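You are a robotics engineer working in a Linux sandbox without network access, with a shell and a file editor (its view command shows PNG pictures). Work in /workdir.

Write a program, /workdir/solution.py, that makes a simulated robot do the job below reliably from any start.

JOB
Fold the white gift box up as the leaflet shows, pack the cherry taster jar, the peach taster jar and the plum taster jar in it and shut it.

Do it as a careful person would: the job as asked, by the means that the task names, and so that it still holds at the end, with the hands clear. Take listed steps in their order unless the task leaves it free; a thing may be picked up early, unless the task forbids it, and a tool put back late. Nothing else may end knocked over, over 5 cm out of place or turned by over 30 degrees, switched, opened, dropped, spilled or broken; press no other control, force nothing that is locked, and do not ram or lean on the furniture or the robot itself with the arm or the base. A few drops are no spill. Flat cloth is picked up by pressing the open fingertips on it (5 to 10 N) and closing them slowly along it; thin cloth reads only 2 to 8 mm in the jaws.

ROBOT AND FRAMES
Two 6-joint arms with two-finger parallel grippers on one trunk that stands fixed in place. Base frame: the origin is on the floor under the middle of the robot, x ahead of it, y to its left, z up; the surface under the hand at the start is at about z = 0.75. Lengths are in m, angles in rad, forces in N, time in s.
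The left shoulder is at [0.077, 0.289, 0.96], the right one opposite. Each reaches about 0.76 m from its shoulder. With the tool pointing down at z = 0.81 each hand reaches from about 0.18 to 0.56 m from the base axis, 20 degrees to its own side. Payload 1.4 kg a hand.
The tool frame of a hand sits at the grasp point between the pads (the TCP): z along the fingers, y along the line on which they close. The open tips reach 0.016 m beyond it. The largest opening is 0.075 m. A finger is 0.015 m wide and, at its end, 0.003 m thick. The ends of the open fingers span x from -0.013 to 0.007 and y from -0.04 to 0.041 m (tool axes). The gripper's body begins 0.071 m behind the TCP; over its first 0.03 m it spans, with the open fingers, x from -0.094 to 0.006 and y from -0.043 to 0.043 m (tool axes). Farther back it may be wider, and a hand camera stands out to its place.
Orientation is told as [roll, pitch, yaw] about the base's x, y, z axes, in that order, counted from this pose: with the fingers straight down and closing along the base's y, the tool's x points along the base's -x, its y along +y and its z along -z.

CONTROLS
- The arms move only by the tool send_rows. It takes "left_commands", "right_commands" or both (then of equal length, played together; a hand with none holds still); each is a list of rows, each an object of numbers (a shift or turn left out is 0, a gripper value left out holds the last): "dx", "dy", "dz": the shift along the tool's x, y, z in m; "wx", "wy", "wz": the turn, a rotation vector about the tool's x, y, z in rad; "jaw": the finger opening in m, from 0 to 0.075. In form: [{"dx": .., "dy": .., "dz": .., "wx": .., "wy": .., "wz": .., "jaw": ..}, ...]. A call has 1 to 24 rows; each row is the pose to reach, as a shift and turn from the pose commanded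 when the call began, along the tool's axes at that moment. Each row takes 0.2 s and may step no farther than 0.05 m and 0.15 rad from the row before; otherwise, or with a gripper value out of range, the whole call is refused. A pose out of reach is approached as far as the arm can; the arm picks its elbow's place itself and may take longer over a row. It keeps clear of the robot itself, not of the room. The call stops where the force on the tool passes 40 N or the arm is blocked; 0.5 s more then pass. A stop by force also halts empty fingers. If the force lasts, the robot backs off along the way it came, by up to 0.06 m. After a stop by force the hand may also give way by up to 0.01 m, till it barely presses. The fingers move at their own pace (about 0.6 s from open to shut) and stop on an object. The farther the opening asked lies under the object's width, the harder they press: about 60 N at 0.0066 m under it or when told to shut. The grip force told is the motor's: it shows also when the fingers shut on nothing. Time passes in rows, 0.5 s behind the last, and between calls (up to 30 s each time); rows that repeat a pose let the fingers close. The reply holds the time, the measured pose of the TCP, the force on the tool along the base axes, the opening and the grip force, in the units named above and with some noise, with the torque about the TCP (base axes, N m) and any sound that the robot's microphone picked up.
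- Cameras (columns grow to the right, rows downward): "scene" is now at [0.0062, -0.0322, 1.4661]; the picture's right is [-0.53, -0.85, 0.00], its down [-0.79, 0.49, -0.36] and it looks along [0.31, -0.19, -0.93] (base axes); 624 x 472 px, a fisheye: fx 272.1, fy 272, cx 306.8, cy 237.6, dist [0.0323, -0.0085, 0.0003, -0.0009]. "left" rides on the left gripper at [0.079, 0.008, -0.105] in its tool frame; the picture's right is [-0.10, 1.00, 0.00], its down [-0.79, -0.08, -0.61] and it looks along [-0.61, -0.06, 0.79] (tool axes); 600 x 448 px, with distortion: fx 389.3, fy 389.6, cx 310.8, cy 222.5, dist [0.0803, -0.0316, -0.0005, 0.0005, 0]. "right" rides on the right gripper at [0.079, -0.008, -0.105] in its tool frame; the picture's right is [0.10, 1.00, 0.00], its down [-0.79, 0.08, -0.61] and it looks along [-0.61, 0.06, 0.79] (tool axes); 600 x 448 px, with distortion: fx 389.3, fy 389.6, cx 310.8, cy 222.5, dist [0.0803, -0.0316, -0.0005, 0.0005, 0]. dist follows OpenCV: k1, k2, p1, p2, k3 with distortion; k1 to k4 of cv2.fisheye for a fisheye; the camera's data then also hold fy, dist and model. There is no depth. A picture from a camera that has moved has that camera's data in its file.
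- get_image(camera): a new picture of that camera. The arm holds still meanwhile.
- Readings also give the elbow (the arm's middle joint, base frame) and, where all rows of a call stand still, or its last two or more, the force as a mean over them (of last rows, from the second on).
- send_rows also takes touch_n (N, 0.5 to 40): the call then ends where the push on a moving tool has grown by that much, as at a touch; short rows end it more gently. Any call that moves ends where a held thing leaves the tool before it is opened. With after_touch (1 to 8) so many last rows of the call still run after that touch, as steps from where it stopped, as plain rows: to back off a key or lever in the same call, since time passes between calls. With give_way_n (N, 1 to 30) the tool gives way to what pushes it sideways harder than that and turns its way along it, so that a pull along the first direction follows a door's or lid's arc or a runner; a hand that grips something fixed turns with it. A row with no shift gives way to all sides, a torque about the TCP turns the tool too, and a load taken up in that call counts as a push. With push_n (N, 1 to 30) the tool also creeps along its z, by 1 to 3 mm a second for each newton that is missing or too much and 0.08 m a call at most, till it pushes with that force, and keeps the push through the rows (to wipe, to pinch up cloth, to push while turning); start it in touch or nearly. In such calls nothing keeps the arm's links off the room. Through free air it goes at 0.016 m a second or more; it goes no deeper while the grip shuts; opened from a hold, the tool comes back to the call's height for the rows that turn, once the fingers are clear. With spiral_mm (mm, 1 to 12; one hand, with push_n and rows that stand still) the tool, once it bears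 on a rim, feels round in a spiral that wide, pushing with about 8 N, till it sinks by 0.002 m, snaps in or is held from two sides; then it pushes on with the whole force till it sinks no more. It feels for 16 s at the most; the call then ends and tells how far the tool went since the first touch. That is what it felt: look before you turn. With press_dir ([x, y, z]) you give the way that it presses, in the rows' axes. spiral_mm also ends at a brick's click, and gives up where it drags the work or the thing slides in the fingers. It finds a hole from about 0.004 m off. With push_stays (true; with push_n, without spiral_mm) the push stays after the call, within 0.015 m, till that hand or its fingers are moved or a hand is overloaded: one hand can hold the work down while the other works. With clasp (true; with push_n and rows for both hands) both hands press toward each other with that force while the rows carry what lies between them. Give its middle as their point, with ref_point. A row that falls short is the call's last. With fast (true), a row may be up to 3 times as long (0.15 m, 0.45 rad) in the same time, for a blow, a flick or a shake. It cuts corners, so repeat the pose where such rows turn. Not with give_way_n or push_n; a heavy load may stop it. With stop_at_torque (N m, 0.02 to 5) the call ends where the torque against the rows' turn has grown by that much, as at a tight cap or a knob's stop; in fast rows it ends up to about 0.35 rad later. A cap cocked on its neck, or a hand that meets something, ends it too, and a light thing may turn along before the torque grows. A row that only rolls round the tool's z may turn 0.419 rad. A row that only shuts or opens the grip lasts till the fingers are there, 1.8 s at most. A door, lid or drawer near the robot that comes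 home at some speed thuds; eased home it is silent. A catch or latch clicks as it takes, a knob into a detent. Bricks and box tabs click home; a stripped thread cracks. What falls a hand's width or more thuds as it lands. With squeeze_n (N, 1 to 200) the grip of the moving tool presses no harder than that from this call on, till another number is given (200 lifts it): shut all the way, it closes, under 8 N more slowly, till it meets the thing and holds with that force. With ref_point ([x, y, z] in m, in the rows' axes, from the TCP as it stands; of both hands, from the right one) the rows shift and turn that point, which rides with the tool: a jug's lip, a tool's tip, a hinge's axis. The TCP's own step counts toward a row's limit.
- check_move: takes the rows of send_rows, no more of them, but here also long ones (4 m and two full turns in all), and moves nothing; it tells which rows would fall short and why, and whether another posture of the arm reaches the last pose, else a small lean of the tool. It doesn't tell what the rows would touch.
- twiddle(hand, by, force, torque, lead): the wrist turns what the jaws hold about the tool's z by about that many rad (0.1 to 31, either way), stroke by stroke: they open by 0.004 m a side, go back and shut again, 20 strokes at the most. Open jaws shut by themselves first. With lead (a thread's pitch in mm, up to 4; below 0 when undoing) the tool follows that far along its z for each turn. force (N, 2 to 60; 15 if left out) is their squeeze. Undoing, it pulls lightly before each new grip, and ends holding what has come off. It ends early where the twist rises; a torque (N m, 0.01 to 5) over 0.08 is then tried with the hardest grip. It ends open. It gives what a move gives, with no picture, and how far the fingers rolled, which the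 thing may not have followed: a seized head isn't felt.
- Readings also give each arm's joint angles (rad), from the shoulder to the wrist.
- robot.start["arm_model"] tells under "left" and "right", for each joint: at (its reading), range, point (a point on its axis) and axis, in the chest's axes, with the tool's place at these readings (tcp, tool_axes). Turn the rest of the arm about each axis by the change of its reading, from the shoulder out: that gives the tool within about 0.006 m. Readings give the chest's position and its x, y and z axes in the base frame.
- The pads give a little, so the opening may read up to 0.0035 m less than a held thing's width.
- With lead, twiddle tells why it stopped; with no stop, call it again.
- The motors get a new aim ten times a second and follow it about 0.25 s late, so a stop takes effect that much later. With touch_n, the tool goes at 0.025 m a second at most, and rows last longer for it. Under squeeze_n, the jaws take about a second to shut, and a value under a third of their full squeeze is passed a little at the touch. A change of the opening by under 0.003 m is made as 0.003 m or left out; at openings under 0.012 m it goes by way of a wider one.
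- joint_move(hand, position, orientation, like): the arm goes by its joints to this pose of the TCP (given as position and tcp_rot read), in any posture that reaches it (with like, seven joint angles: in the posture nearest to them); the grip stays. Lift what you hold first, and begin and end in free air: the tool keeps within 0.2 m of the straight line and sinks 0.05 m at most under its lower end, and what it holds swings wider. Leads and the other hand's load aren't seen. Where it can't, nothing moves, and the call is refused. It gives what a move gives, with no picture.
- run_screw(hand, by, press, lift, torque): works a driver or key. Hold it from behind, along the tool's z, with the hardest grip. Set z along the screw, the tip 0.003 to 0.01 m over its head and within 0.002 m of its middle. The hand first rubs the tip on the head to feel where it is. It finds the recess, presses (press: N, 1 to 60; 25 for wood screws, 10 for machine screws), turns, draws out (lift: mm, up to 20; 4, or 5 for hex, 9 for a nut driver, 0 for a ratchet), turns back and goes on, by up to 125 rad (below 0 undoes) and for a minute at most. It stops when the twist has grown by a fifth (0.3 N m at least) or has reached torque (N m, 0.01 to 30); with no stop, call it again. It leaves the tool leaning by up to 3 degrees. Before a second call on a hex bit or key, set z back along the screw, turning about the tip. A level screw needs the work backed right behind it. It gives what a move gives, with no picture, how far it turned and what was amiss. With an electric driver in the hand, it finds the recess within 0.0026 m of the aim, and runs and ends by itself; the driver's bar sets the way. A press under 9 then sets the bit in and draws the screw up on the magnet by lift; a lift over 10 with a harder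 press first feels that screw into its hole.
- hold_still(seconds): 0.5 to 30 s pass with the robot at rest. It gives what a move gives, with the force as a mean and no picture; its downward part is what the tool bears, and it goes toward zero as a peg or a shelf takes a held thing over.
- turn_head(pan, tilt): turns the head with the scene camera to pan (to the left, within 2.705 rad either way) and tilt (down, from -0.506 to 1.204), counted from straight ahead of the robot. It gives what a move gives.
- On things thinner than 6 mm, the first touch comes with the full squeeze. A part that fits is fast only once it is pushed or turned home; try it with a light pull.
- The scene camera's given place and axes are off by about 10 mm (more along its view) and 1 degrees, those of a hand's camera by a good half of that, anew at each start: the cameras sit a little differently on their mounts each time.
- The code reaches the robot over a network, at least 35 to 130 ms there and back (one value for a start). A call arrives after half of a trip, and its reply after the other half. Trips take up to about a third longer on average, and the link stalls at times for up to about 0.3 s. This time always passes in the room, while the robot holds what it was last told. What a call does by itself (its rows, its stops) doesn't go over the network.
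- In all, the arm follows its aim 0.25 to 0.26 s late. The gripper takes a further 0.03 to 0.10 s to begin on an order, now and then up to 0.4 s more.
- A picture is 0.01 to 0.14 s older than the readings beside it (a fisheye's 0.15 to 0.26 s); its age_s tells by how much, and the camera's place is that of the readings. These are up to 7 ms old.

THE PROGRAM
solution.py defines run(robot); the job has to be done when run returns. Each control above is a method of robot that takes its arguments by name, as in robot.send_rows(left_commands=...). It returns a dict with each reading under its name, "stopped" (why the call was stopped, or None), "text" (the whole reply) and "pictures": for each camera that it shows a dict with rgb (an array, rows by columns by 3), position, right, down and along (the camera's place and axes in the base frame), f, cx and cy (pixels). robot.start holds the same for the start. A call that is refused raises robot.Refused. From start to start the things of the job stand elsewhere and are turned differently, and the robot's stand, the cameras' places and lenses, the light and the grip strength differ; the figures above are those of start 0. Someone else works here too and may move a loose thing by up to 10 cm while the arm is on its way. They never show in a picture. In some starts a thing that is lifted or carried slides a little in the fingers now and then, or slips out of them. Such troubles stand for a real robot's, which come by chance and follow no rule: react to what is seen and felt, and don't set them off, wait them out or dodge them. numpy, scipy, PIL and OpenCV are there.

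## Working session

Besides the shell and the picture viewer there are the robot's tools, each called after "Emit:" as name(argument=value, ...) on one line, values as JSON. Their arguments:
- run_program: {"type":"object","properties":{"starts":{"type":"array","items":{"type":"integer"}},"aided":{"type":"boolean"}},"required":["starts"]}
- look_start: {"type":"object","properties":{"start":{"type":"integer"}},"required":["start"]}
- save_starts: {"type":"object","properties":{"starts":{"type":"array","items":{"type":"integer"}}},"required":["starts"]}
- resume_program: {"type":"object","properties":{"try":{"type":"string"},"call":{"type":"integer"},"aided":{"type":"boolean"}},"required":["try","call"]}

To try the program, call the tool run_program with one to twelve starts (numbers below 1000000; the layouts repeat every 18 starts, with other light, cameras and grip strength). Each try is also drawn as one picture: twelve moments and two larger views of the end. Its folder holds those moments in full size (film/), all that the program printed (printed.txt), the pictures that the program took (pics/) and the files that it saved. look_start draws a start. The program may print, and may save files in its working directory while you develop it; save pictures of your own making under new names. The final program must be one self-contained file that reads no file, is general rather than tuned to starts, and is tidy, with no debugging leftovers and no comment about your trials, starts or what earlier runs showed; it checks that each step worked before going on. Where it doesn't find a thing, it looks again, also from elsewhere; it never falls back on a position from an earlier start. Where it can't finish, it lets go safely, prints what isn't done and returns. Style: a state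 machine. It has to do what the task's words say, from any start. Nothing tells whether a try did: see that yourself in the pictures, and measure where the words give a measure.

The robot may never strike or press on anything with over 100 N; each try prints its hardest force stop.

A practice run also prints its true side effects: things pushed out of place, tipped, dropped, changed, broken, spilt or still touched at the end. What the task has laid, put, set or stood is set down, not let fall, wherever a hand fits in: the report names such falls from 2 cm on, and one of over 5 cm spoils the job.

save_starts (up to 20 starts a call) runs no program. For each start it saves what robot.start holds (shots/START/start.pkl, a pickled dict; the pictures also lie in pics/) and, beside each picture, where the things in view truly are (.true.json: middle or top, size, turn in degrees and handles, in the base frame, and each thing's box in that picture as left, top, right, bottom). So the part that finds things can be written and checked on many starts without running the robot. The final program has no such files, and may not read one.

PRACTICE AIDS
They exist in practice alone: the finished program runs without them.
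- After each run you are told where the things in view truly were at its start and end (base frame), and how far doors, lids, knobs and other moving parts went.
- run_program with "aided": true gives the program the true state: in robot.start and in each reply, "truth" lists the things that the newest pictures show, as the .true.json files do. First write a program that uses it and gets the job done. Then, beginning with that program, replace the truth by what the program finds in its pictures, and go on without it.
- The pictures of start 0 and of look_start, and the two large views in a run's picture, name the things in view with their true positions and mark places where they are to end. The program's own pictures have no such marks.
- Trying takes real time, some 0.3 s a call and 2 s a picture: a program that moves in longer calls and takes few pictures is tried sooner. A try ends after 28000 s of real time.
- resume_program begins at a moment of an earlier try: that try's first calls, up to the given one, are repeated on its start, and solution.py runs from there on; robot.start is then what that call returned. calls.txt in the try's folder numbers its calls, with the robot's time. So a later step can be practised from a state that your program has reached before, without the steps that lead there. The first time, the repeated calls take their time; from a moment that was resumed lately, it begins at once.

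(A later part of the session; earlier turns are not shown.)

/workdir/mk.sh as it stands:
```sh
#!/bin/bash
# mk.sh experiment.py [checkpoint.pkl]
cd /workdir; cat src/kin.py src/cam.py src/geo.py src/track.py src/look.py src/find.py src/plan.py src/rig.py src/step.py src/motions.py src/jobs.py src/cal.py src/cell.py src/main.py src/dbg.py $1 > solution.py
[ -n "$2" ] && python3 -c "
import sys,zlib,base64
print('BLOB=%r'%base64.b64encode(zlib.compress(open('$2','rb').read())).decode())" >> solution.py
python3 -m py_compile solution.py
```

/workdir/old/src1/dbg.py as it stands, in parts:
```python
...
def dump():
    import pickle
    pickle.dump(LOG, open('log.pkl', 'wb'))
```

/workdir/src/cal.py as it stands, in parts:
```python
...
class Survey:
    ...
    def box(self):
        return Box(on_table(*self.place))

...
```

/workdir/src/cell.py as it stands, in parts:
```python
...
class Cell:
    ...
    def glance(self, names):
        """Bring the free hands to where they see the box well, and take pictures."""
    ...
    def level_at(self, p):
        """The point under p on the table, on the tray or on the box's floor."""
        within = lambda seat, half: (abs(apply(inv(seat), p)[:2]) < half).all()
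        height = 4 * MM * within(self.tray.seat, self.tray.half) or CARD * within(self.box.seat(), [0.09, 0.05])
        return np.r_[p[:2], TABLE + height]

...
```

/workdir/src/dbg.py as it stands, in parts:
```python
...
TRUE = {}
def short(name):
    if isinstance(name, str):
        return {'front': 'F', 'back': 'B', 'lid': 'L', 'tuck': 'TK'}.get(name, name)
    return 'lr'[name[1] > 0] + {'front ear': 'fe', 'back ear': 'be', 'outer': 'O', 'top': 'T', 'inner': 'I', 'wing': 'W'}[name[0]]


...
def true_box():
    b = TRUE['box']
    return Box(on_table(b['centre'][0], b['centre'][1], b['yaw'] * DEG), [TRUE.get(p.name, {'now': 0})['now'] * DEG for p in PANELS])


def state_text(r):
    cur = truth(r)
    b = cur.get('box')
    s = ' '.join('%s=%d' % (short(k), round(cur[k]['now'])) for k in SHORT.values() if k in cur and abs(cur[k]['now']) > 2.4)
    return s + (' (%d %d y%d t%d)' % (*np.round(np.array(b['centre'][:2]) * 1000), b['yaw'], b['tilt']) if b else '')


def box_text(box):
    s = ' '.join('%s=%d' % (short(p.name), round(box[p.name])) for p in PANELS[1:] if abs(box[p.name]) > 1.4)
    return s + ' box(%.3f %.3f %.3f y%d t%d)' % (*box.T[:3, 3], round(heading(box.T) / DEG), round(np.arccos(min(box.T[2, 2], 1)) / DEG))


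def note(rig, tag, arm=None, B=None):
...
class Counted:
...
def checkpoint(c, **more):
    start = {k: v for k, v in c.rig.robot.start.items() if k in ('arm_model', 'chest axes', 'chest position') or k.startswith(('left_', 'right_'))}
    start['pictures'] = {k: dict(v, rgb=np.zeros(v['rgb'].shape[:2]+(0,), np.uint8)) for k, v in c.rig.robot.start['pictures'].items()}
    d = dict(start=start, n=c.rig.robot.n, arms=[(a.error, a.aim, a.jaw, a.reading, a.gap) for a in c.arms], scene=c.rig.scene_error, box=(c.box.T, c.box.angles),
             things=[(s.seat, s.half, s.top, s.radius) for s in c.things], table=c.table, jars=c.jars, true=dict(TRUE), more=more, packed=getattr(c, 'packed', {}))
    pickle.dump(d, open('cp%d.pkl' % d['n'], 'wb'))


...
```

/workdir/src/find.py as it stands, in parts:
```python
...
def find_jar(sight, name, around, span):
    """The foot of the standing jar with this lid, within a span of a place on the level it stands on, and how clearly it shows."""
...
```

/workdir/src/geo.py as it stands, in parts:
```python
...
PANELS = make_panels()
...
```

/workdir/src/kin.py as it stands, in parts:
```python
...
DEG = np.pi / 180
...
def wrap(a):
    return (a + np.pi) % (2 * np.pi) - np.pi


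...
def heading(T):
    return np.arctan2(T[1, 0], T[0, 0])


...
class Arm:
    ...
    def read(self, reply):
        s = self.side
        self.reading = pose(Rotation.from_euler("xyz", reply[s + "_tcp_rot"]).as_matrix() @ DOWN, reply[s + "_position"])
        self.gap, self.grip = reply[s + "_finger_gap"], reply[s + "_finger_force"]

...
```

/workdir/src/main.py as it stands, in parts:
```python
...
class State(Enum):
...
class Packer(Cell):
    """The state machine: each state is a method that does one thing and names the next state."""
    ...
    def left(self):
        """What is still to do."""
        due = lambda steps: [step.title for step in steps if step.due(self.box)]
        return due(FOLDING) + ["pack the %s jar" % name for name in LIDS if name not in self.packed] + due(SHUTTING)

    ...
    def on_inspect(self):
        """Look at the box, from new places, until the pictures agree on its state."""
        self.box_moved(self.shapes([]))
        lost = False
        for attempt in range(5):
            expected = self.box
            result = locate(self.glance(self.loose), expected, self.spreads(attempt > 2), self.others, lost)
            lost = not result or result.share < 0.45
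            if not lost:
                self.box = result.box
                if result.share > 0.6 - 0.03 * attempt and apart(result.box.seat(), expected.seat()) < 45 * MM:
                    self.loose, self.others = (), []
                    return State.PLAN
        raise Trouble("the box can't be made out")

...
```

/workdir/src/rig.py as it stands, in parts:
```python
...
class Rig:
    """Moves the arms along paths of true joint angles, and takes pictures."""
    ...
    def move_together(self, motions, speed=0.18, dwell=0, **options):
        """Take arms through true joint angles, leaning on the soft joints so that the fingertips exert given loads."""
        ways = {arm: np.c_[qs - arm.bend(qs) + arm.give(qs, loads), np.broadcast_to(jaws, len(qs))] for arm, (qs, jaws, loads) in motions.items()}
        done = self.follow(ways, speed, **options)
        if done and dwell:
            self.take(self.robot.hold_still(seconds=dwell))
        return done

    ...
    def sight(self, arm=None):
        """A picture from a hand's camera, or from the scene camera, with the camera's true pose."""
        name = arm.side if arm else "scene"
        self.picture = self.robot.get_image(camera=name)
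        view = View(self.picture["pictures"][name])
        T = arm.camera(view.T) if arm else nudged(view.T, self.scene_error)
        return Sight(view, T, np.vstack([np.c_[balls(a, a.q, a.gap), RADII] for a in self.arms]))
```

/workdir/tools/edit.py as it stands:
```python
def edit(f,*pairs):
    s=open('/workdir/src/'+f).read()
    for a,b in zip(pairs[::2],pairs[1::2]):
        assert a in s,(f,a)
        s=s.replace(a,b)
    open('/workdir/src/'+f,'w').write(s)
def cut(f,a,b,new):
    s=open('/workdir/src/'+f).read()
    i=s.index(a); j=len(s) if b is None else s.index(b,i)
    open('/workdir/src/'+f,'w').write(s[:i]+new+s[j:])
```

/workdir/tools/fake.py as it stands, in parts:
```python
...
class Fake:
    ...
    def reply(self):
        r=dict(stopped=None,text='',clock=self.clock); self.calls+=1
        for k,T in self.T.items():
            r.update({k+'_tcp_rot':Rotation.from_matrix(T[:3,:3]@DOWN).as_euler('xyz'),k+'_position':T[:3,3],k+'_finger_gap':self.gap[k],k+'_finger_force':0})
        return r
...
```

```bash
cd /workdir && cat src/dbg.py src/rig.py exp/e45.py tools/ideal.py
```

```text
np.set_printoptions(precision=3, suppress=True, linewidth=220)
SHORT = {'front wall': 'front', 'back wall': 'back', 'lid': 'lid', 'tuck flap': 'tuck'}
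for _s, _l in (('left', -1), ('right', 1)):
    for _a, _b in (('front ear', 'front ear'), ('back ear', 'back ear'), ('outer wall', 'outer'), ('wall top', 'top'), ('inner wall', 'inner'), ('lid wing', 'wing')):
        SHORT[_s + ' ' + _a] = (_b, _l)
TRUE = {}


def short(name):
    if isinstance(name, str):
        return {'front': 'F', 'back': 'B', 'lid': 'L', 'tuck': 'TK'}.get(name, name)
    return 'lr'[name[1] > 0] + {'front ear': 'fe', 'back ear': 'be', 'outer': 'O', 'top': 'T', 'inner': 'I', 'wing': 'W'}[name[0]]


def truth(r):
    cur = {}
    tr = r.get('truth') or []
    for t in (tr['things'] if isinstance(tr, dict) else tr):
        n = t['name'].replace('white gift box', '').strip()
        cur[SHORT.get(n, n or 'box')] = t
    TRUE.update(cur)
    return cur


def true_box():
    b = TRUE['box']
    return Box(on_table(b['centre'][0], b['centre'][1], b['yaw'] * DEG), [TRUE.get(p.name, {'now': 0})['now'] * DEG for p in PANELS])


def state_text(r):
    cur = truth(r)
    b = cur.get('box')
    s = ' '.join('%s=%d' % (short(k), round(cur[k]['now'])) for k in SHORT.values() if k in cur and abs(cur[k]['now']) > 2.4)
    return s + (' (%d %d y%d t%d)' % (*np.round(np.array(b['centre'][:2]) * 1000), b['yaw'], b['tilt']) if b else '')


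def box_text(box):
    s = ' '.join('%s=%d' % (short(p.name), round(box[p.name])) for p in PANELS[1:] if abs(box[p.name]) > 1.4)
    return s + ' box(%.3f %.3f %.3f y%d t%d)' % (*box.T[:3, 3], round(heading(box.T) / DEG), round(np.arccos(min(box.T[2, 2], 1)) / DEG))


def note(rig, tag, arm=None, B=None):
    r = rig.reply
    s = ''
    if arm is not None:
        Bi = np.eye(4) if B is None else inv(B)
        s = '%s %d,%d,%d F %d,%d,%d g%d' % (arm.side[0], *np.round(apply(Bi @ arm.tool, TIP) * 1000), *np.round(Bi[:3, :3] @ arm.push()), round(arm.gap * 1000))
    extra = [l for l in r['text'].split('\n') if l and not l.startswith(('stops so', 'left_', 'right_', 'clock', 'chest', 'head', 'left joints', 'right joints'))]
    print('%d %s %s | %s %s' % (r['clock'], tag, s, state_text(r), ' '.join(extra)[:200]))


VERBOSE = True
import pickle, base64, zlib, time


class Counted:
    def __init__(self, robot, start=None, n=0):
        self.robot, self.n, self.start, self.Refused = robot, n, start or robot.start, robot.Refused

    def __getattr__(self, name):
        f = getattr(self.robot, name)
        def call(**k):
            self.n += 1
            r = f(**k)
            truth(r)
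            return r
        return call


def checkpoint(c, **more):
    start = {k: v for k, v in c.rig.robot.start.items() if k in ('arm_model', 'chest axes', 'chest position') or k.startswith(('left_', 'right_'))}
    start['pictures'] = {k: dict(v, rgb=np.zeros(v['rgb'].shape[:2]+(0,), np.uint8)) for k, v in c.rig.robot.start['pictures'].items()}
    d = dict(start=start, n=c.rig.robot.n, arms=[(a.error, a.aim, a.jaw, a.reading, a.gap) for a in c.arms], scene=c.rig.scene_error, box=(c.box.T, c.box.angles),
             things=[(s.seat, s.half, s.top, s.radius) for s in c.things], table=c.table, jars=c.jars, true=dict(TRUE), more=more, packed=getattr(c, 'packed', {}))
    pickle.dump(d, open('cp%d.pkl' % d['n'], 'wb'))


def restore(robot, d, cls=None):
    if isinstance(d, str):
        d = pickle.loads(zlib.decompress(base64.b64decode(d)))
    c = (cls or Packer)(Counted(robot, d['start'], d['n']))
    for a, v in zip(c.arms, d['arms']):
        a.error, a.aim, a.jaw, a.reading, a.gap = v
    for a in c.arms: a.lens.size, a.lens.rgb = np.array([600, 448]), np.zeros((448, 600, 3), np.uint8)
    c.rig.scene_error, c.box, c.table = d['scene'], Box(*d['box']), d['table']
    c.tray, c.leaflet = [Slab(*seat[:2, 3], heading(seat), *(2 * half), *rest) for seat, half, *rest in d['things'][:2]]
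    c.jars, c.packed, c.calibrated = d.get('jars', {}), d.get('packed', {}), True
    if c.jars: c.tray.top = TRAY[2]
    c.rig.reply = robot.start
    TRUE.update(d['true'])
    c.more = d['more']
    return c


def explain(ch, limit=0.8):
    if not VERBOSE: return print('  %s cost %.0f room %.2f at %.2f %.2f %d' % (ch.arms[0].side[0], ch.cost, ch.room, *ch.x[-3:-1], ch.x[-1] / DEG))
    job, arms = ch.job, ch.arms
    x = ch.x[None]; seats = on_table(*x[:, -3:].T); keys = job.keys(x)
    flaws = job.rooms(arms, x)[1]
    out = ['%s cost %.1f room %.2f flaws %.1f seat %.1f' % (arms[0].side[0], ch.cost, ch.room, (flaws ** 2).sum(), cost_of(job.cell.seat_lack(seats))[0])]
    centres, now = [], {}
    for h, (arm, ks) in enumerate(zip(arms, keys)):
        q, give, room = job.reach(arm, seats, ks)
        if room.min() < limit: out.append('%d.%d %s %.1f' % (h, room.argmin() % len(ks), ['lee', 'aimlee', 'lag', 'table', 'jump'][room.argmin() // len(ks)], room.min()))
        centres.append(both_balls(arm, q, np.array([k.gap for k in ks]), give))
        r = room_around(centres[-1], job.cell.things)[:, 0]
        if r.min() < limit: out.append('%d.%d obst %.1f b%d' % (h, r.min(1).argmin(), r.min(), r.min(0).argmin()))
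    for h, (m, part) in enumerate(zip(job.motions, np.split(x.T, job.cuts))):
        if min([9] + [r[0] for r in m.rooms(*part)]) < limit: out.append('%d own' % h)
    for moment in moments(keys):
        for hand, i in moment.items(): now[hand] = keys[hand][i], centres[hand][:, i]
        box = keys[hand][i].box or box
        for h, (k, at) in now.items():
            r = room_at(at[0], box, seats, k.touched, k.depth)[0]
            if r.min() < limit and (h == hand or r.min() < 0.6): out.append('%d.%d box(h%d) %.1f b%d' % (hand, i, h, r.min(), r.argmin()))
        if len(now) == 2:
            r = room_between(now[0][1], now[1][1]).min()
            if r < limit: out.append('%d.%d arms %.1f' % (hand, i, r))
    print('  ' + '; '.join(out)[:300]); print('  x', ' '.join('%.2f' % v if abs(v) < 10 else '%d' % v for v in ch.x))




# ---------------------------------------------------------------- the robot

class Rig:
    """Moves the arms along paths of true joint angles, and takes pictures."""

    def __init__(self, robot):
        self.robot = robot
        self.arms = [Arm(robot.start, side) for side in ("left", "right")]
        self.scene_error = np.zeros(6)
        self.reply, self.clicks = robot.start, 0

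    def other(self, arm):
        return self.arms[arm is self.arms[0]]

    def take(self, reply):
        self.reply = reply
        self.clicks += "click" in reply["text"]
        for arm in self.arms:
            arm.read(reply)
        return reply

    def rows(self, ways, speed):
        """For each arm the aims of its joints and its opening in every row, along straight lines between given ones."""
        ways = {arm: np.vstack([arm.aims, way]) for arm, way in ways.items()}
        stops = np.arange(len(next(iter(ways.values()))))
        along = lambda way, t: np.stack([np.interp(t, stops, k) for k in way.T], -1)
        t, steps = np.linspace(0, stops[-1], 16 * stops[-1] + 1), []
        for arm, way in ways.items():
            fine = along(way, t)
            T = arm.chain.forward(fine[:, :6])[0]
            steps += [norm(np.diff(T[:, :3, 3], axis=0)) / (0.2 * speed),
                      norm(rotvec(T[1:, :3, :3] @ np.swapaxes(T[:-1, :3, :3], 1, 2))) / min(0.13, 1.2 * speed),
                      np.abs(np.diff(fine[:, :6], axis=0)).max(1) / 0.16, np.abs(np.diff(fine[:, 6])) / 0.02]
        count = np.r_[0, np.cumsum(np.max(steps, 0) + 1e-6)]
        t = np.interp(np.linspace(0, count[-1], int(count[-1]) + 2)[1:], count, t)
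        return {arm: along(way, t) for arm, way in ways.items()}

    def send(self, paths, options):
        """One call's worth of rows; gives how many were done before a stop or one that fell short, else None."""
        commands, poses = {}, {}
        for arm, path in paths.items():
            poses[arm] = np.array([arm.aim, *arm.chain.forward(path[:24, :6])[0]])
            commands[arm.side + "_commands"] = rows = []
            for D, jaw in zip(inv(arm.aim) @ poses[arm][1:], path[:, 6]):
                rows.append(dict(zip(("dx", "dy", "dz", "wx", "wy", "wz"), map(float, np.r_[D[:3, 3], rotvec(D[:3, :3])]))))
                if abs(jaw - arm.jaw) > 4 * MM or (jaw == path[-1, 6] and jaw != arm.jaw):
                    rows[-1]["jaw"] = arm.jaw = float(np.clip(jaw, 0, WIDE))
            arm.aim = poses[arm][-1]
        reply = self.take(self.robot.send_rows(**commands, **options))
        if reply["stopped"]:
            row = re.search(r"stopped in row (\d+)", reply["text"])
            done = int(row[1]) - 1 if row else len(rows) - 1
            for arm in self.arms:
                arm.aim = arm.reading
            for arm, path in paths.items():
                arm.jaw = path[done, 6]
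            return done
        short = re.search(r"out of reach.*?row (\d+).*?short by ([\d.]+) m and ([\d.]+) rad", reply["text"])
        if short:
            for arm in paths:
                last, missed = poses[arm][int(short[1]) - 1:][:2]
                step = difference(missed, last)
                lost = (float(short[2]) + 0.1 * float(short[3])) / (norm(step[3:]) + 0.1 * norm(step[:3]) + 1e-9)
                arm.aim, arm.astray = nudged(last, max(1 - lost, 0) * step), True
            return int(short[1]) - 1

    def follow(self, ways, speed, rest=0, persist=0, **options):
        """Play aims of the joints; so many times go on although something slid out from between the fingers."""
        idle = {arm: arm.aims[None] for arm in self.arms if arm not in ways}
        paths = {arm: np.vstack([path] + [path[-1]] * rest) for arm, path in self.rows(ways, speed).items()}
        for first in range(0, len(next(iter(paths.values()))), 24):
            done = self.send({arm: path[first:] for arm, path in paths.items()}, options)
            if done is not None:
                slid = "left the tool" in str(self.reply["stopped"])
                if slid and idle:
                    self.send(self.rows(idle, speed), {})
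                rest_of_way = {arm: path[first + done:] for arm, path in paths.items()}
                return bool(slid and persist) and self.follow(rest_of_way, speed, rest, persist - 1, **options)
        return True

    def move_together(self, motions, speed=0.18, dwell=0, **options):
        """Take arms through true joint angles, leaning on the soft joints so that the fingertips exert given loads."""
        ways = {arm: np.c_[qs - arm.bend(qs) + arm.give(qs, loads), np.broadcast_to(jaws, len(qs))] for arm, (qs, jaws, loads) in motions.items()}
        done = self.follow(ways, speed, **options)
        if done and dwell:
            self.take(self.robot.hold_still(seconds=dwell))
        return done

    def settle(self, arm):
        """In free air, tell an arm its pose anew if a row has fallen short."""
        if arm.astray:
            T, angles = arm.reading, self.reply[arm.side + "_joint angles"]
            turned = Rotation.from_matrix(T[:3, :3] @ DOWN).as_euler("xyz")
            try:
                self.take(self.robot.joint_move(hand=arm.side, position=T[:3, 3].tolist(), orientation=turned.tolist(), like=list(angles)))
                arm.aim, arm.astray = T, False
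            except self.robot.Refused:
                pass

    def move(self, arm, qs, jaws=None, **options):
        return self.move_together({arm: (np.atleast_2d(qs), arm.jaw if jaws is None else jaws, np.zeros(6))}, **options)

    def sight(self, arm=None):
        """A picture from a hand's camera, or from the scene camera, with the camera's true pose."""
        name = arm.side if arm else "scene"
        self.picture = self.robot.get_image(camera=name)
        view = View(self.picture["pictures"][name])
        T = arm.camera(view.T) if arm else nudged(view.T, self.scene_error)
        return Sight(view, T, np.vstack([np.c_[balls(a, a.q, a.gap), RADII] for a in self.arms]))
def run(robot):
    c=Packer(Counted(robot)); print(c.on_survey(),box_text(c.box),c.jars); checkpoint(c)
# the state machine with ideal outcomes, for seats and reach
exec(open('/workdir/tools/common.py').read())
class Ideal(Packer):
    def on_inspect(self):
        b=self.box; lying='back' if 2<b['back']<35 else 'floor'
        f=Box(np.eye(4),b.angles).flat(lying); self.box=f.at(b.seat()@f.T)
        if self.real:
            for arm in sorted(self.arms,key=lambda arm:-arm.tool[2,3]):
                g=None if arm.laden else self.viewpoint(arm,self.loose)
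                if g is None: self.park(arm); self.log.append('noview')
                else: self.travel(arm,g,keep_other=False)
        return State.PLAN
    def shapes(self,arms): return None
    def box_moved(self,s): return False
    def approach(self,ch):
        if self.real: return Packer.approach(self,ch)
        return ch.arms[0]
    def park(self,arm):
        if self.real: Packer.park(self,arm)
    def perform(self,ch):
        if self.real: return Packer.perform(self,ch)
        seat=self.box.seat()
        for k in ch.keys[0]:
            if k.box: self.box=k.box.at(seat@k.box.T)
    def on_fold(self):
        ch=self.choice; self.log.append('%s%s:%s%.0f/%.1f'%('!'*(not ch.good),'+'.join(short(k) for k in list(self.step.outcome)[:1]),ch.arms[0].side[0],ch.cost,ch.room))
        if not ch.good and VERBOSE: explain(ch)
        return Packer.on_fold(self)
    def plan_move(self,goal):
        ch=Packer.plan_move(self,goal); end=self.box.seat()@[k.box for k in ch.keys[0] if k.box][-1].T
        st=np.array([self.box.seat()@k.box.seat() for k in ch.keys[0] if k.box]); room=self.seat_room(st).min()
        self.log.append('>(%.2f,%.2f,%d)%s%s'%(*end[:2,3],heading(end)/DEG,'~'*int(apart(end,goal)>0.01),'' if room>0.5 else 'ROOM%.1f'%room)); return ch
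    def on_pick_jar(self):
        ch=self.choice; self.log.append('%sjar:%s%.0f/%.1f'%('!'*(not ch.good),ch.arms[0].side[0],ch.cost,ch.room))
        if not ch.good and VERBOSE: explain(ch)
        self.packed[self.wanted]=self.slot(); del self.jars[self.wanted]; return State.PLAN
    def worn_out(self,w,m): return Packer.worn_out(self,w,m)
def layout(s,real=False):
    f=sorted(glob.glob(f'/workdir/runs/07[23]_start{s}/cp*.pkl'))[0]
    c=cell_from(f,Ideal); c.real=real; c.log=[]; return c
if __name__=='__main__' and len(sys.argv)>1:
    VERBOSE=int(os.environ.get('V',0))
    for s in map(int,sys.argv[1:]):
        c=layout(s,bool(os.environ.get('REAL'))); t=time.time(); c.counts['troubles']=22; c.run(State.PLAN)
        print('== %d %.0fs moves %d sim %.0f:'%(s,time.time()-t,sum(x[0]=='>' for x in c.log),c.rig.robot.robot.clock),' '.join(c.log),flush=True)
```

```bash
cd /workdir && cat src/look.py src/jobs.py && cat tools/common.py tools/fake.py && cat show.sh
```

```text
# ---------------------------------------------------------------- finding the box's state anew

CORNER_CUTS = np.cumsum([len(p.outline) for p in PANELS])[:-1]


class Shape:
    """Where a picture speaks for the card (grey, in front of the bare table) and against it (wood), at a third of its size."""

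    def __init__(self, sight, bare):
        self.sight, size = sight, tuple(sight.view.size // 3)
        small = lambda img: cv2.resize(img[:3 * size[1], :3 * size[0]].astype(np.float32), size, interpolation=cv2.INTER_AREA)
        red, _, blue = np.moveaxis(np.log(small(sight.view.rgb) + 6), -1, 0)
        rays = sight.view.rays(3 * np.moveaxis(np.mgrid[:size[1], :size[0]][::-1], 0, -1) + 1) @ sight.T[:3, :3].T
        ground = sight.T[:3, 3] + rays * ((sight.T[2, 3] - TABLE) / np.maximum(-rays[:, 2:], 1e-3))
        clear, tabletop, warmth = small(sight.hidden) < 0.3, bare(ground).reshape(red.shape), red - blue
        wood = np.median(np.r_[warmth[clear & tabletop & (warmth > 0.7)], 0.95])
        grey = np.clip((wood - 0.28 - warmth) / 0.14, -1, 1)
        self.votes = np.where(grey > 0, grey * tabletop, grey) * clear * np.float32(3 if sight.view.fisheye else 1)

    def cover(self, corners):
        """The votes within the panels that have these corners."""
        px = np.clip((self.sight.view.project(corners, self.sight.T) - 1) / 3, -600, 600)
        mask = np.zeros(self.votes.shape, np.uint8)
        for outline in np.split((16 * px).astype(np.int32), CORNER_CUTS):
            cv2.fillPoly(mask, [outline], 1, shift=4)
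        return float(np.vdot(self.votes, mask.astype(np.float32))) / 8


class Search:
    """Explains some pictures by the box's seat, its angles and the panel that it lies on, starting from what is expected."""

    def __init__(self, shapes, expected, spread, lying):
        self.shapes, self.expected, self.spread, self.lying = shapes, expected.angles, spread, lying
        self.place, self.angles = place_of(expected.seat()), expected.angles

    def box(self, angles=None):
        flat = Box(np.eye(4), self.angles if angles is None else angles).flat(self.lying)
        return flat.at(on_table(*self.place) @ flat.T)

    def score(self, angles, edges=True):
        box = self.box(angles)
        corners = np.vstack(box.corners())
        total = sum(shape.cover(corners) for shape in self.shapes) - 1.5 * (((angles - self.expected) / self.spread) ** 2).sum()
        return total + sum((edge_matches(box, shape.sight) - 0.35).sum() for shape in self.shapes * edges)

    def slide(self, steps, starts=np.zeros((1, 3))):
        """Climb to the seat where the outlines fit best, from the best of some shifts."""
        corners = apply(inv(on_table(*self.place)), np.vstack(self.box().corners()))
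        cover = lambda place: sum(shape.cover(apply(on_table(*place), corners)) for shape in self.shapes)
        self.place = max(self.place + starts, key=cover)
        moves = np.vstack([np.zeros(3), np.diag([1, 1, 8]), -np.diag([1, 1, 8])])
        for step in steps:
            for _ in range(8):
                best = np.argmax([cover(self.place + step * move) for move in moves])
                if best == 0:
                    break
                self.place = self.place + step * moves[best]

    def choose(self, candidates, edges=True):
        self.angles = max(candidates, key=lambda angles: self.score(angles, edges))

    def swing(self, k, span, step, edges=True):
        """Try a crease at many angles."""
        tries = self.angles[k] + np.arange(-int(span / step), int(span / step) + 1) * step
        candidates = np.tile(self.angles, (len(tries), 1))
        candidates[:, k] = tries
        self.choose([self.angles, *candidates[(tries > -30 * DEG) & (tries < 125 * DEG)]], edges)

    def run(self, others, starts):
        loose = np.flatnonzero(self.spread > 4 * DEG)
        self.slide(np.array([24, 12, 6]) * MM, starts)
        self.choose([self.angles] + [box.angles for box in others], False)
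        for k in loose:
            self.swing(k, 2.5 * self.spread[k], 5 * DEG, False)
        self.slide(np.array([8, 4, 2, 1]) * MM)
        self.choose([self.angles] + [np.where(self.spread > 20 * DEG, box.angles, self.angles) for box in others])
        for k in loose:
            self.swing(k, 2.5 * self.spread[k], 5 * DEG)
        return self.score(self.angles)


def shifts(*spans):
    """A grid of shifts in x, y and yaw."""
    return vec(*np.meshgrid(*(np.arange(-span, span + 1e-6, step) for span, step in zip(spans, (0.05, 0.05, 0.3))))).reshape(-1, 3)


def locate(shapes, expected, spread, others=(), anywhere=False):
    """The box as some pictures show it; its angles may be off the expected ones by their spreads, or like those of other states."""
    starts = shifts(0.2, 0.2, 3) if anywhere else shifts(0.05, 0.05, 0.6)
    searches = [Search(shapes, expected, spread, lying) for lying in ("floor", "back")[:1 + (expected["back"] < 60)]]
    best = max(searches, key=lambda search: search.run([expected, *others], starts))
    return fit(best.box(), [shape.sight for shape in shapes], [0.02, 0.02, 0.02, 0.005, 0.005, 0.002], np.minimum(spread, 4 * DEG),
               [np.repeat([0.004, 0.001], 3)] * len(shapes), (8, 5, 3, 2))


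def displaced(shapes, box):
    """The box at another seat, if its outline fits some pictures clearly better there; else None."""
    search = Search(shapes, box, np.ones(len(PANELS)), "back" if box.T[2, 2] < np.cos(3 * DEG) else "floor")
    before = search.score(box.angles, False)
    search.slide(np.array([24, 12, 6, 3]) * MM, shifts(0.1, 0.1, 0.6))
    after = search.score(box.angles, False)
    return search.box() if after > before + 15 + 0.06 * abs(after) and apart(on_table(*search.place), box.seat()) > 8 * MM else None


LID_PARTS = ("lid", "tuck") + WINGS
ALONG_WALL = (-80, 80)


def pry_job(box):
    return Press(box, "back", ALONG_WALL, (60, 100), vec(0, -3, -21)), Pry(box, 10.5)


def raise_front_job(box):
    return (Press(box, "floor", ALONG_WALL, (-25, 10), vec(0, -2, -21)),
            Sweep(box, "front", [ALONG_WALL, (-105, -98)], [ALONG_WALL, (-102, -98)], 70, early=True))


def raise_back_job(box):
    return (Press(box, "floor", ALONG_WALL, (-30, 20), -20 * EZ),
            Sweep(box, "back", [(-100, 100), (170, 258)], [(-75, 75), (140, 250)], 110, touched=LID_PARTS))


def crease_back_job(box):
    stops = []
    for back, lid, along, down in ((80, 2, 0.7, 3), (105, 2, 1.3, 5), (130, 2, 0.8, 7.5), (153, -3, 0.3, 10), (125, 0, 0.5, 3), (90, 2, 0, 1)):
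        state = box.flat().folded({"back": back, "lid": lid})
        stops.append((state, vec(0, -along, -down), state.spot("lid", 0, 126, 0), 12 * (down == 10)))
    return (Pinch(box, LID_PARTS, (-110, 110), (180, 210), (-np.pi, 0), stops),)


def crease_front_job(box):
    return (Press(box, "floor", ALONG_WALL, (15, 45), vec(0, -3.5, -21)),
            Sweep(box, "front", [ALONG_WALL, (-105, -98)], [ALONG_WALL, (-99, -94)], 168, 2.2))


def ear_job(box, wall, side):
    return Press(box, "floor", ALONG_WALL, (-35, 35), -20 * EZ), Stroke(box, (wall + " ear", side), 160)


def pinch_front(box, states, downs, xs=(-72, 72)):
    stops = [(state, -down * EZ, None, 0) for state, down in zip(states, downs)]
    return (Pinch(box, ("front",), xs, (-92, -80), (0.6, np.pi - 0.6), stops),)


def move_job(box, stops):
    """Take the box through some seats: a flat one is dragged, a limp one lifted, a stiff one slid."""
    flat = box.flat()
    if box["back"] < 35:
        return Drag(box, stops), Drag(box, stops)
    if min(box["outer", 1], box["outer", -1]) > 80:
        return pinch_front(box, [flat.at(stop) for stop in stops], [0.5] * len(stops))
    states = [flat.at(raised(stop, 28 * MM)) for stop in stops]
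    if box["front"] < 60:
        states = [(state, 0 * EZ, None, 0) for state in states] + [(flat.at(stops[-1]), -EZ, None, 0)]
        return (Pinch(box, LID_PARTS, (-110, 110), (150, 250), (-np.pi, 0), states),)
    states += [flat.at(stops[-1]).folded({"front": a}) for a in (90, 86)]
    return pinch_front(box, states, [0] * len(stops) + [1.5, 1.5])


def tilt_job(box, side):
    outer = ("outer", side)
    angles = list(np.linspace(box[outer], 62, 4)[1:]) + [30]
    states = [box.folded({outer: a, "front": 86}).flat(outer) for a in angles] + [box.folded({outer: 30, "front": a}).flat() for a in (90, 86)]
    return pinch_front(box, states, [3.5, 4, 4.5, 1, 1, 1], sorted((side * 25, side * 72)))


def roll_job(box, side):
    held = lambda back, lid: box.flat().folded({"back": back, "lid": lid})
    stops = [(held(88, 8), vec(0, -0.5, -2), None, 0), (held(90, -3), vec(0, -2.2, -14), None, 0)]
    return Pinch(box, LID_PARTS, sorted((-side * 80, side * 10)), (135, 197), (-np.pi, 0), stops, holds=True), Roll(held(90, -8), side)


def press_side(box, side, force, ys=(-30, 30)):
    return Press(box, ("top", side), (side * 158.5,) * 2, ys, -force * EZ, lying=False)


def wing_job(box, side):
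    wing, flat = ("wing", side), box.flat()
    stops = [(flat.folded({wing: a}), -1.5 * EZ, None, 10 * (a > 110)) for a in (40, 80, 115, 70) if a > min(box[wing], 65)]
    ways = sorted((-np.pi / 2, -np.pi / 2 - side * 1.9))
    return press_side(box, -side, 12), Pinch(box, (wing,), sorted((side * 102, side * 122)), (150, 185), ways, stops)


def tuck_job(box, most=72):
    stops = []
    for lid, tuck in ((13, 20), (16, 45), (16, most), (7, 0.6 * most)):
        state = box.flat().folded({"lid": lid, "tuck": tuck})
        stops += [(state, -3 * (lid > 10) * EZ, None, 10 * (tuck == most))] * int(tuck > min(box["tuck"], 40))
    return (Pinch(box, ("tuck",), (-68, 68), (228, 254), (-np.pi, 0), stops),)


def crimp_tuck_job(box):
    return (Crimp(box, "tuck"),)


def crimp_wing_job(box, side):
    return press_side(box, -side, 19, (-15, 15)), Crimp(box, ("wing", side), 159 if box["wing", side] < 72 else 165)


def shut_job(box):
    return (Shut(box),)
import sys,pickle,json,glob,os
for _f in ('kin','cam','geo','track','look','find','plan','rig','step','motions','jobs','cal','cell','main','dbg'): exec(open(f'/workdir/src/{_f}.py').read())
np.set_printoptions(precision=3,suppress=True,linewidth=200)
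def start(s): return pickle.load(open(f'/workdir/shots/{s}/start.pkl','rb'))
from PIL import Image
def loadpic(f):
    d=json.load(open(f.replace('.png','.json'))); d['rgb']=np.array(Image.open(f).convert('RGB')); return View(d)
def save(img,f='view/a.png'): Image.fromarray(img).save('/workdir/'+f)
def tile(ims,cols=3,scale=1):
    h=max(i.shape[0] for i in ims); w=max(i.shape[1] for i in ims); cols=min(cols,len(ims))
    M=np.zeros((h*((len(ims)+cols-1)//cols),w*cols,3),np.uint8)
    for i,im in enumerate(ims): M[h*(i//cols):h*(i//cols)+im.shape[0],w*(i%cols):w*(i%cols)+im.shape[1]]=im
    return M if scale==1 else cv2.resize(M,None,fx=scale,fy=scale,interpolation=cv2.INTER_AREA if scale<1 else cv2.INTER_CUBIC)
def overlay(v,box,T,im=None,col=(0,255,0),text=''):
    im=v.rgb.copy() if im is None else im
    k,X=visible_edges(box,v,T)[:2]
    if len(k):
        for p in v.project(X,T): cv2.circle(im,(int(round(p[0]*4)),int(round(p[1]*4))),4,col,-1,cv2.LINE_AA,2)
    cv2.putText(im,text,(3,14),0,0.5,(255,255,0),1)
    return im
exec(open('/workdir/tools/fake.py').read())
def cell_from(f,cls=None):
    d=pickle.load(open(f,'rb')); fk=Fake(0)
    for k,v in zip(('left','right'),d['arms']): fk.T[k]=v[3]; fk.gap[k]=v[4]
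    return restore(fk,d,cls)
def load_sight(d,T,hidden):
    v=View.__new__(View); v.__dict__.update(d); s=Sight(v,T,np.zeros((0,4))); s.hidden=hidden.astype(np.float32); return s
# kinematic stand-in for the robot: follows rows exactly, no pictures
class Refused(Exception): pass
class Fake:
    Refused=Refused
    def __init__(self,s):
        self.start=start(s); self.T={k:Arm(self.start,k).reading for k in ('left','right')}; self.gap={'left':0.075,'right':0.075}; self.clock=0; self.calls=0
    def reply(self):
        r=dict(stopped=None,text='',clock=self.clock); self.calls+=1
        for k,T in self.T.items():
            r.update({k+'_tcp_rot':Rotation.from_matrix(T[:3,:3]@DOWN).as_euler('xyz'),k+'_position':T[:3,3],k+'_finger_gap':self.gap[k],k+'_finger_force':0})
        return r
    def send_rows(self,left_commands=None,right_commands=None,**o):
        for k,rows in (('left',left_commands),('right',right_commands)):
            if rows:
                assert len(rows)<=24; prev=np.eye(4)
                for w in rows:
                    D=pose(turn([w['wx'],w['wy'],w['wz']]),[w['dx'],w['dy'],w['dz']]); d=difference(D,prev); prev=D
                    assert norm(d[:3])<=0.15 and norm(d[3:])<=0.05,d
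                    self.gap[k]=w.get('jaw',self.gap[k])
                self.T[k]=self.T[k]@D; self.clock+=0.2*len(rows)+0.5
        return self.reply()
    def turn_head(self,**k): return self.reply()
    def hold_still(self,seconds): self.clock+=seconds; return self.reply()
#!/bin/bash
cat $(ls -d /workdir/runs/* | tail -1)/printed.txt | cut -c1-${1:-220}
```

```bash
cd /workdir && cat > src/trace.py <<'EOF'


import traceback
CPU = time.process_time


class Traced(Packer):
    LIMIT = 3300
    STOP = None

    def clock(self):
        return self.rig.reply['clock']

    def say(self, *a):
        print('%d' % self.clock(), *a, flush=True)

    def run(self, state=State.SURVEY):
        crashes = 0
        while state is not State.END:
            if self.clock() > self.LIMIT or crashes > 2 or (self.STOP and self.STOP(self)):
                return self.say('STOPPED', self.left(), state_text(self.rig.reply))
            if state is State.PLAN:
                checkpoint(self, counts={k: v for k, v in self.counts.items() if isinstance(k, str)})
            t = CPU()
            self.say('--', state.name, 'n%d' % self.rig.robot.n, (self.step.title if state is State.FOLD else self.wanted if 'JAR' in state.name else ''))
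            try:
                state = getattr(self, "on_" + state.name.lower())()
            except (Trouble, self.rig.robot.Refused) as trouble:
                self.say("TROUBLE %s: %s" % (state.name.lower(), trouble))
                self.counts["troubles"] += 1
                state = State.END if state is State.FINISH else State.RECOVER if self.counts["troubles"] < 25 else State.FINISH
            except Exception:
                traceback.print_exc(file=sys.stdout); crashes += 1
                state = State.RECOVER
        self.say('END', self.left(), state_text(self.rig.reply), 'cpu %d' % CPU())

    def on_calibrate(self):
        r = Packer.on_calibrate(self)
        self.say('cal', self.misfit, box_text(self.box), '|', state_text(self.rig.reply), {k: v.round(3) for k, v in self.jars.items()})
        return r

    def on_plan(self):
        t = CPU()
        r = Packer.on_plan(self)
        if r is not State.FINISH:
            ch = self.choice
            self.say('plan %s: %s cost %.0f room %.2f cpu %d' % (self.wanted or self.step.title, ch.arms[0].side[0], ch.cost, ch.room, CPU() - t),
                     '-> (%.2f %.2f %d)' % (*self.goal[:2, 3], heading(self.goal) / DEG) if r is State.RESEAT else '')
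        return r

    def shapes(self, arms):
        self.last_shapes = Packer.shapes(self, arms)
        return self.last_shapes

    def keep(self, tag, **more):
        sights = [(dict(s.sight.view.__dict__, rgb=cv2.imencode('.jpg', s.sight.view.rgb, [1, 97])[1]), s.sight.T, zlib.compress((s.sight.hidden > 0).tobytes())) for s in self.last_shapes]
        pickle.dump(dict(sights=sights, true=dict(TRUE), table=self.table, **more), open('%s%d.pkl' % (tag, self.rig.robot.n), 'wb'))

    def box_moved(self, shapes):
        before = self.box
        moved = Packer.box_moved(self, shapes)
        if moved:
            self.say('moved', box_text(before).split('box')[1], box_text(self.box).split('box')[1], '| true', state_text(self.rig.reply))
            self.keep('moved', expected=(before.T, before.angles))
        return moved

    def locate(self, shapes, expected, spread, others, lost):
        t = CPU()
        r = locate(shapes, expected, spread, others, lost)
        self.keep('look', expected=(expected.T, expected.angles), spread=spread, others=[b.angles for b in others], lost=lost, got=r and (r.box.T, r.box.angles))
        state_text(self.rig.reply)
        if r and 'box' in TRUE:
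            tb = true_box(); d = (r.box.angles - tb.angles) / DEG
            self.say('look%d sh%.2f' % (len(shapes), r.share), box_text(r.box), 'ERR %.0f %.0f y%.1f' % (*(r.box.T[:2, 3] - tb.T[:2, 3]) * 1000, wrap(heading(r.box.T) - heading(tb.T)) / DEG),
                     ' '.join('%s%+d' % (short(p.name), v) for p, v in zip(PANELS, d) if abs(v) > 4), 'cpu %.0f' % (CPU() - t))
        else:
            self.say('look', r and (r.share, box_text(r.box)))
        return r

    def perform(self, choice):
        self.say('do', '+'.join(type(m).__name__ for m in choice.job.motions), ' '.join('%.2f' % v if abs(v) < 10 else '%d' % v for v in choice.x))
        rig, seat = self.rig, self.box.seat()
        def noted(motions, **pace):
            r = Rig.move_together(rig, motions, **pace)
            if len(motions) > 1 or 'rest' in pace:
                note(rig, '   .', list(motions)[-1], seat)
            return r
        rig.move_together = noted
        try:
            Packer.perform(self, choice)
        finally:
            del rig.move_together

    def see_jar(self, sight, around, span, least=0.45):
        score, foot = find_jar(sight, self.wanted, self.level_at(around), span)
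        r = Packer.see_jar(self, sight, around, span, least)
        true = [t['centre'] for n, t in TRUE.items() if isinstance(n, str) and self.wanted in n and 'centre' in t]
        self.say('jar %s %.2f' % (self.wanted, score), (self.jars[self.wanted] if r else foot).round(3), 'true', true)
        return r

import sys
EOF
python3 - <<'EOF'
exec(open('/workdir/tools/edit.py').read())
edit('main.py','result = locate(self.glance(self.loose)','result = self.locate(self.glance(self.loose)',
 '''    def __init__(self, robot):
        super().__init__(robot)''','''    locate = staticmethod(locate)

    def __init__(self, robot):
        super().__init__(robot)''')
EOF
sed -i 's#src/dbg.py \$1#src/dbg.py src/trace.py $1#' mk.sh
cat > exp/e46.py <<'EOF'
def run(robot):
    Traced(Counted(robot)).run()
EOF
./mk.sh exp/e46.py; cat src/cam.py; sed -n 1,60p src/track.py; (REAL=1 OMP_NUM_THREADS=1 python3 tools/ideal.py 3 > /tmp/id3.txt 2>&1 &) ; (REAL=1 OMP_NUM_THREADS=1 python3 tools/ideal.py 1 > /tmp/id1.txt 2>&1 &)
```

```text
# ---------------------------------------------------------------- cameras

class View:
    """A picture with its camera model."""

    def __init__(self, pic):
        self.rgb = pic["rgb"]
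        R = np.array([pic["right"], pic["down"], pic["along"]], float).T
        self.T = pose(Rotation.from_matrix(R).as_matrix(), pic["position"])
        self.f = np.array([pic["f"], pic.get("fy", pic["f"])], float)
        self.c = np.array([pic["cx"], pic["cy"]], float)
        self.k = np.r_[pic.get("dist", []), np.zeros(5)][:5]
        self.fisheye = pic.get("model") == "fisheye"
        self.size = np.array(self.rgb.shape[1::-1])

    def pixels(self, P):
        """Pixels of points given in the camera's own frame."""
        k = self.k
        if self.fisheye:
            r = np.hypot(P[..., 0], P[..., 1]) + 1e-12
            a = np.arctan2(r, P[..., 2])
            s = a * a
            xy = P[..., :2] * (a * (1 + s * (k[0] + s * (k[1] + s * (k[2] + s * k[3])))) / r)[..., None]
        else:
            xy = P[..., :2] / np.maximum(P[..., 2:], 1e-3)
            x, y = xy[..., 0], xy[..., 1]
            s = np.minimum(x * x + y * y, 1.5)
            g = 1 + s * (k[0] + s * (k[1] + s * k[4]))
            xy = np.stack([x * g + 2 * k[2] * x * y + k[3] * (s + 2 * x * x),
                           y * g + k[2] * (s + 2 * y * y) + 2 * k[3] * x * y], -1)
        return xy * self.f + self.c

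    def project(self, pts, T=None):
        return self.pixels(apply(inv(self.T if T is None else T), pts))

    def rays(self, px):
        """Unit rays through pixels, in the camera's own frame."""
        px = np.asarray(px, float).reshape(-1, 1, 2)
        K = np.array([[self.f[0], 0, self.c[0]], [0, self.f[1], self.c[1]], [0, 0, 1]])
        if self.fisheye:
            xy = cv2.fisheye.undistortPoints(px, K, self.k[:4].copy())
        else:
            xy = cv2.undistortPoints(px, K, self.k)
        d = np.c_[xy.reshape(-1, 2), np.ones(len(px))]
        return d / np.linalg.norm(d, axis=1, keepdims=True)

    def on_level(self, px, z, T=None):
        """Where the rays through pixels meet the level z."""
        T = self.T if T is None else T
        d = self.rays(px) @ T[:3, :3].T
        return T[:3, 3] + d * ((z - T[2, 3]) / d[:, 2])[:, None]

    def sample(self, pts, img=None, T=None):
        """The picture's values at a 2-d array of points."""
        px = self.project(pts, T).astype(np.float32)
        return cv2.remap(self.rgb if img is None else img, px[..., 0], px[..., 1], cv2.INTER_LINEAR)


# ---------------------------------------------------------------- following the box in pictures

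def edge_samples(step=5 * MM):
    """Points along the panels' outlines: panel, place, outward normal and whether the edge is cut."""
    rows = []
    for k, p in enumerate(PANELS):
        corners = p.outline
        sense = np.sign(cv2.contourArea(corners.astype(np.float32), True))
        for i, (a, b) in enumerate(zip(corners, np.roll(corners, -1, 0))):
            length = np.linalg.norm(b - a)
            n = int(length / step + 0.2)
            for t in (np.arange(n) + 0.5) / max(n, 1):
                rows.append((k, *(a + t * (b - a)), *(sense * np.array([b[1] - a[1], a[0] - b[0]]) / length), i not in p.creases))
    rows = np.array(rows, float)
    return rows[:, 0].astype(int), rows[:, 1:3], rows[:, 3:5], rows[:, 5] > 0


def lineage():
    """Which creases move which panel."""
    moves = np.zeros((len(PANELS), len(PANELS)), bool)
    for k, p in enumerate(PANELS[1:], 1):
        moves[k] = moves[INDEX[p.parent]]
        moves[k, k] = True
    return moves


EDGE_PANEL, EDGE_POINT, EDGE_NORMAL, EDGE_CUT = edge_samples()
MOVES = lineage()


def first_hit(frames, eye, pts):
    """For rays from the eye through points: the nearest panel met, and how far along (1 is at the point)."""
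    nearest, which = np.full(len(pts), np.inf), np.full(len(pts), -1)
    for k, (p, F) in enumerate(zip(PANELS, frames)):
        origin, rays = (eye - F[:3, 3]) @ F[:3, :3], (pts - eye) @ F[:3, :3]
        level = CARD if origin[2] > CARD / 2 else 0.0
        t = (level - origin[2]) / np.where(abs(rays[:, 2]) < 1e-9, 1e-9, rays[:, 2])
        hit = (t > 0) & (t < nearest) & (p.beyond((origin + rays * t[:, None]).T) < 0)
        nearest[hit], which[hit] = t[hit], k
    return nearest, which


def visible_edges(box, view, T):
    """The edge points that a camera at T should show: panel, place, outward and lengthwise direction, and if the ground is darker."""
    frames = box.frames
    eye = T[:3, 3]
    R, p = frames[EDGE_PANEL, :3, :3], frames[EDGE_PANEL, :3, 3]
    height = ((eye - p) * R[:, :, 2]).sum(1) - CARD / 2
    X = np.einsum("nij,nj->ni", R, np.c_[EDGE_POINT, CARD * (height > 0)]) + p
    N = np.einsum("nij,nj->ni", R[:, :, :2], EDGE_NORMAL)
    to_eye = eye - X
    distance = np.linalg.norm(to_eye, axis=1)
    px = view.project(X, T)
    ok = (px > 4).all(1) & (px < view.size - 5).all(1) & (to_eye @ T[:3, 2] < -0.5 * distance * (not view.fisheye) - 0.02)
    ok[ok] = first_hit(frames, eye, X[ok] - N[ok] * 0.3 * MM)[0] > 1 - 2.5 * MM / distance[ok]
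    k, X, N, cut, distance, height = EDGE_PANEL[ok], X[ok], N[ok], EDGE_CUT[ok], distance[ok], height[ok]
    facing = ((eye - X) * N).sum(1) / distance
    sideways = N + (X - eye) / distance[:, None] * facing[:, None]
```

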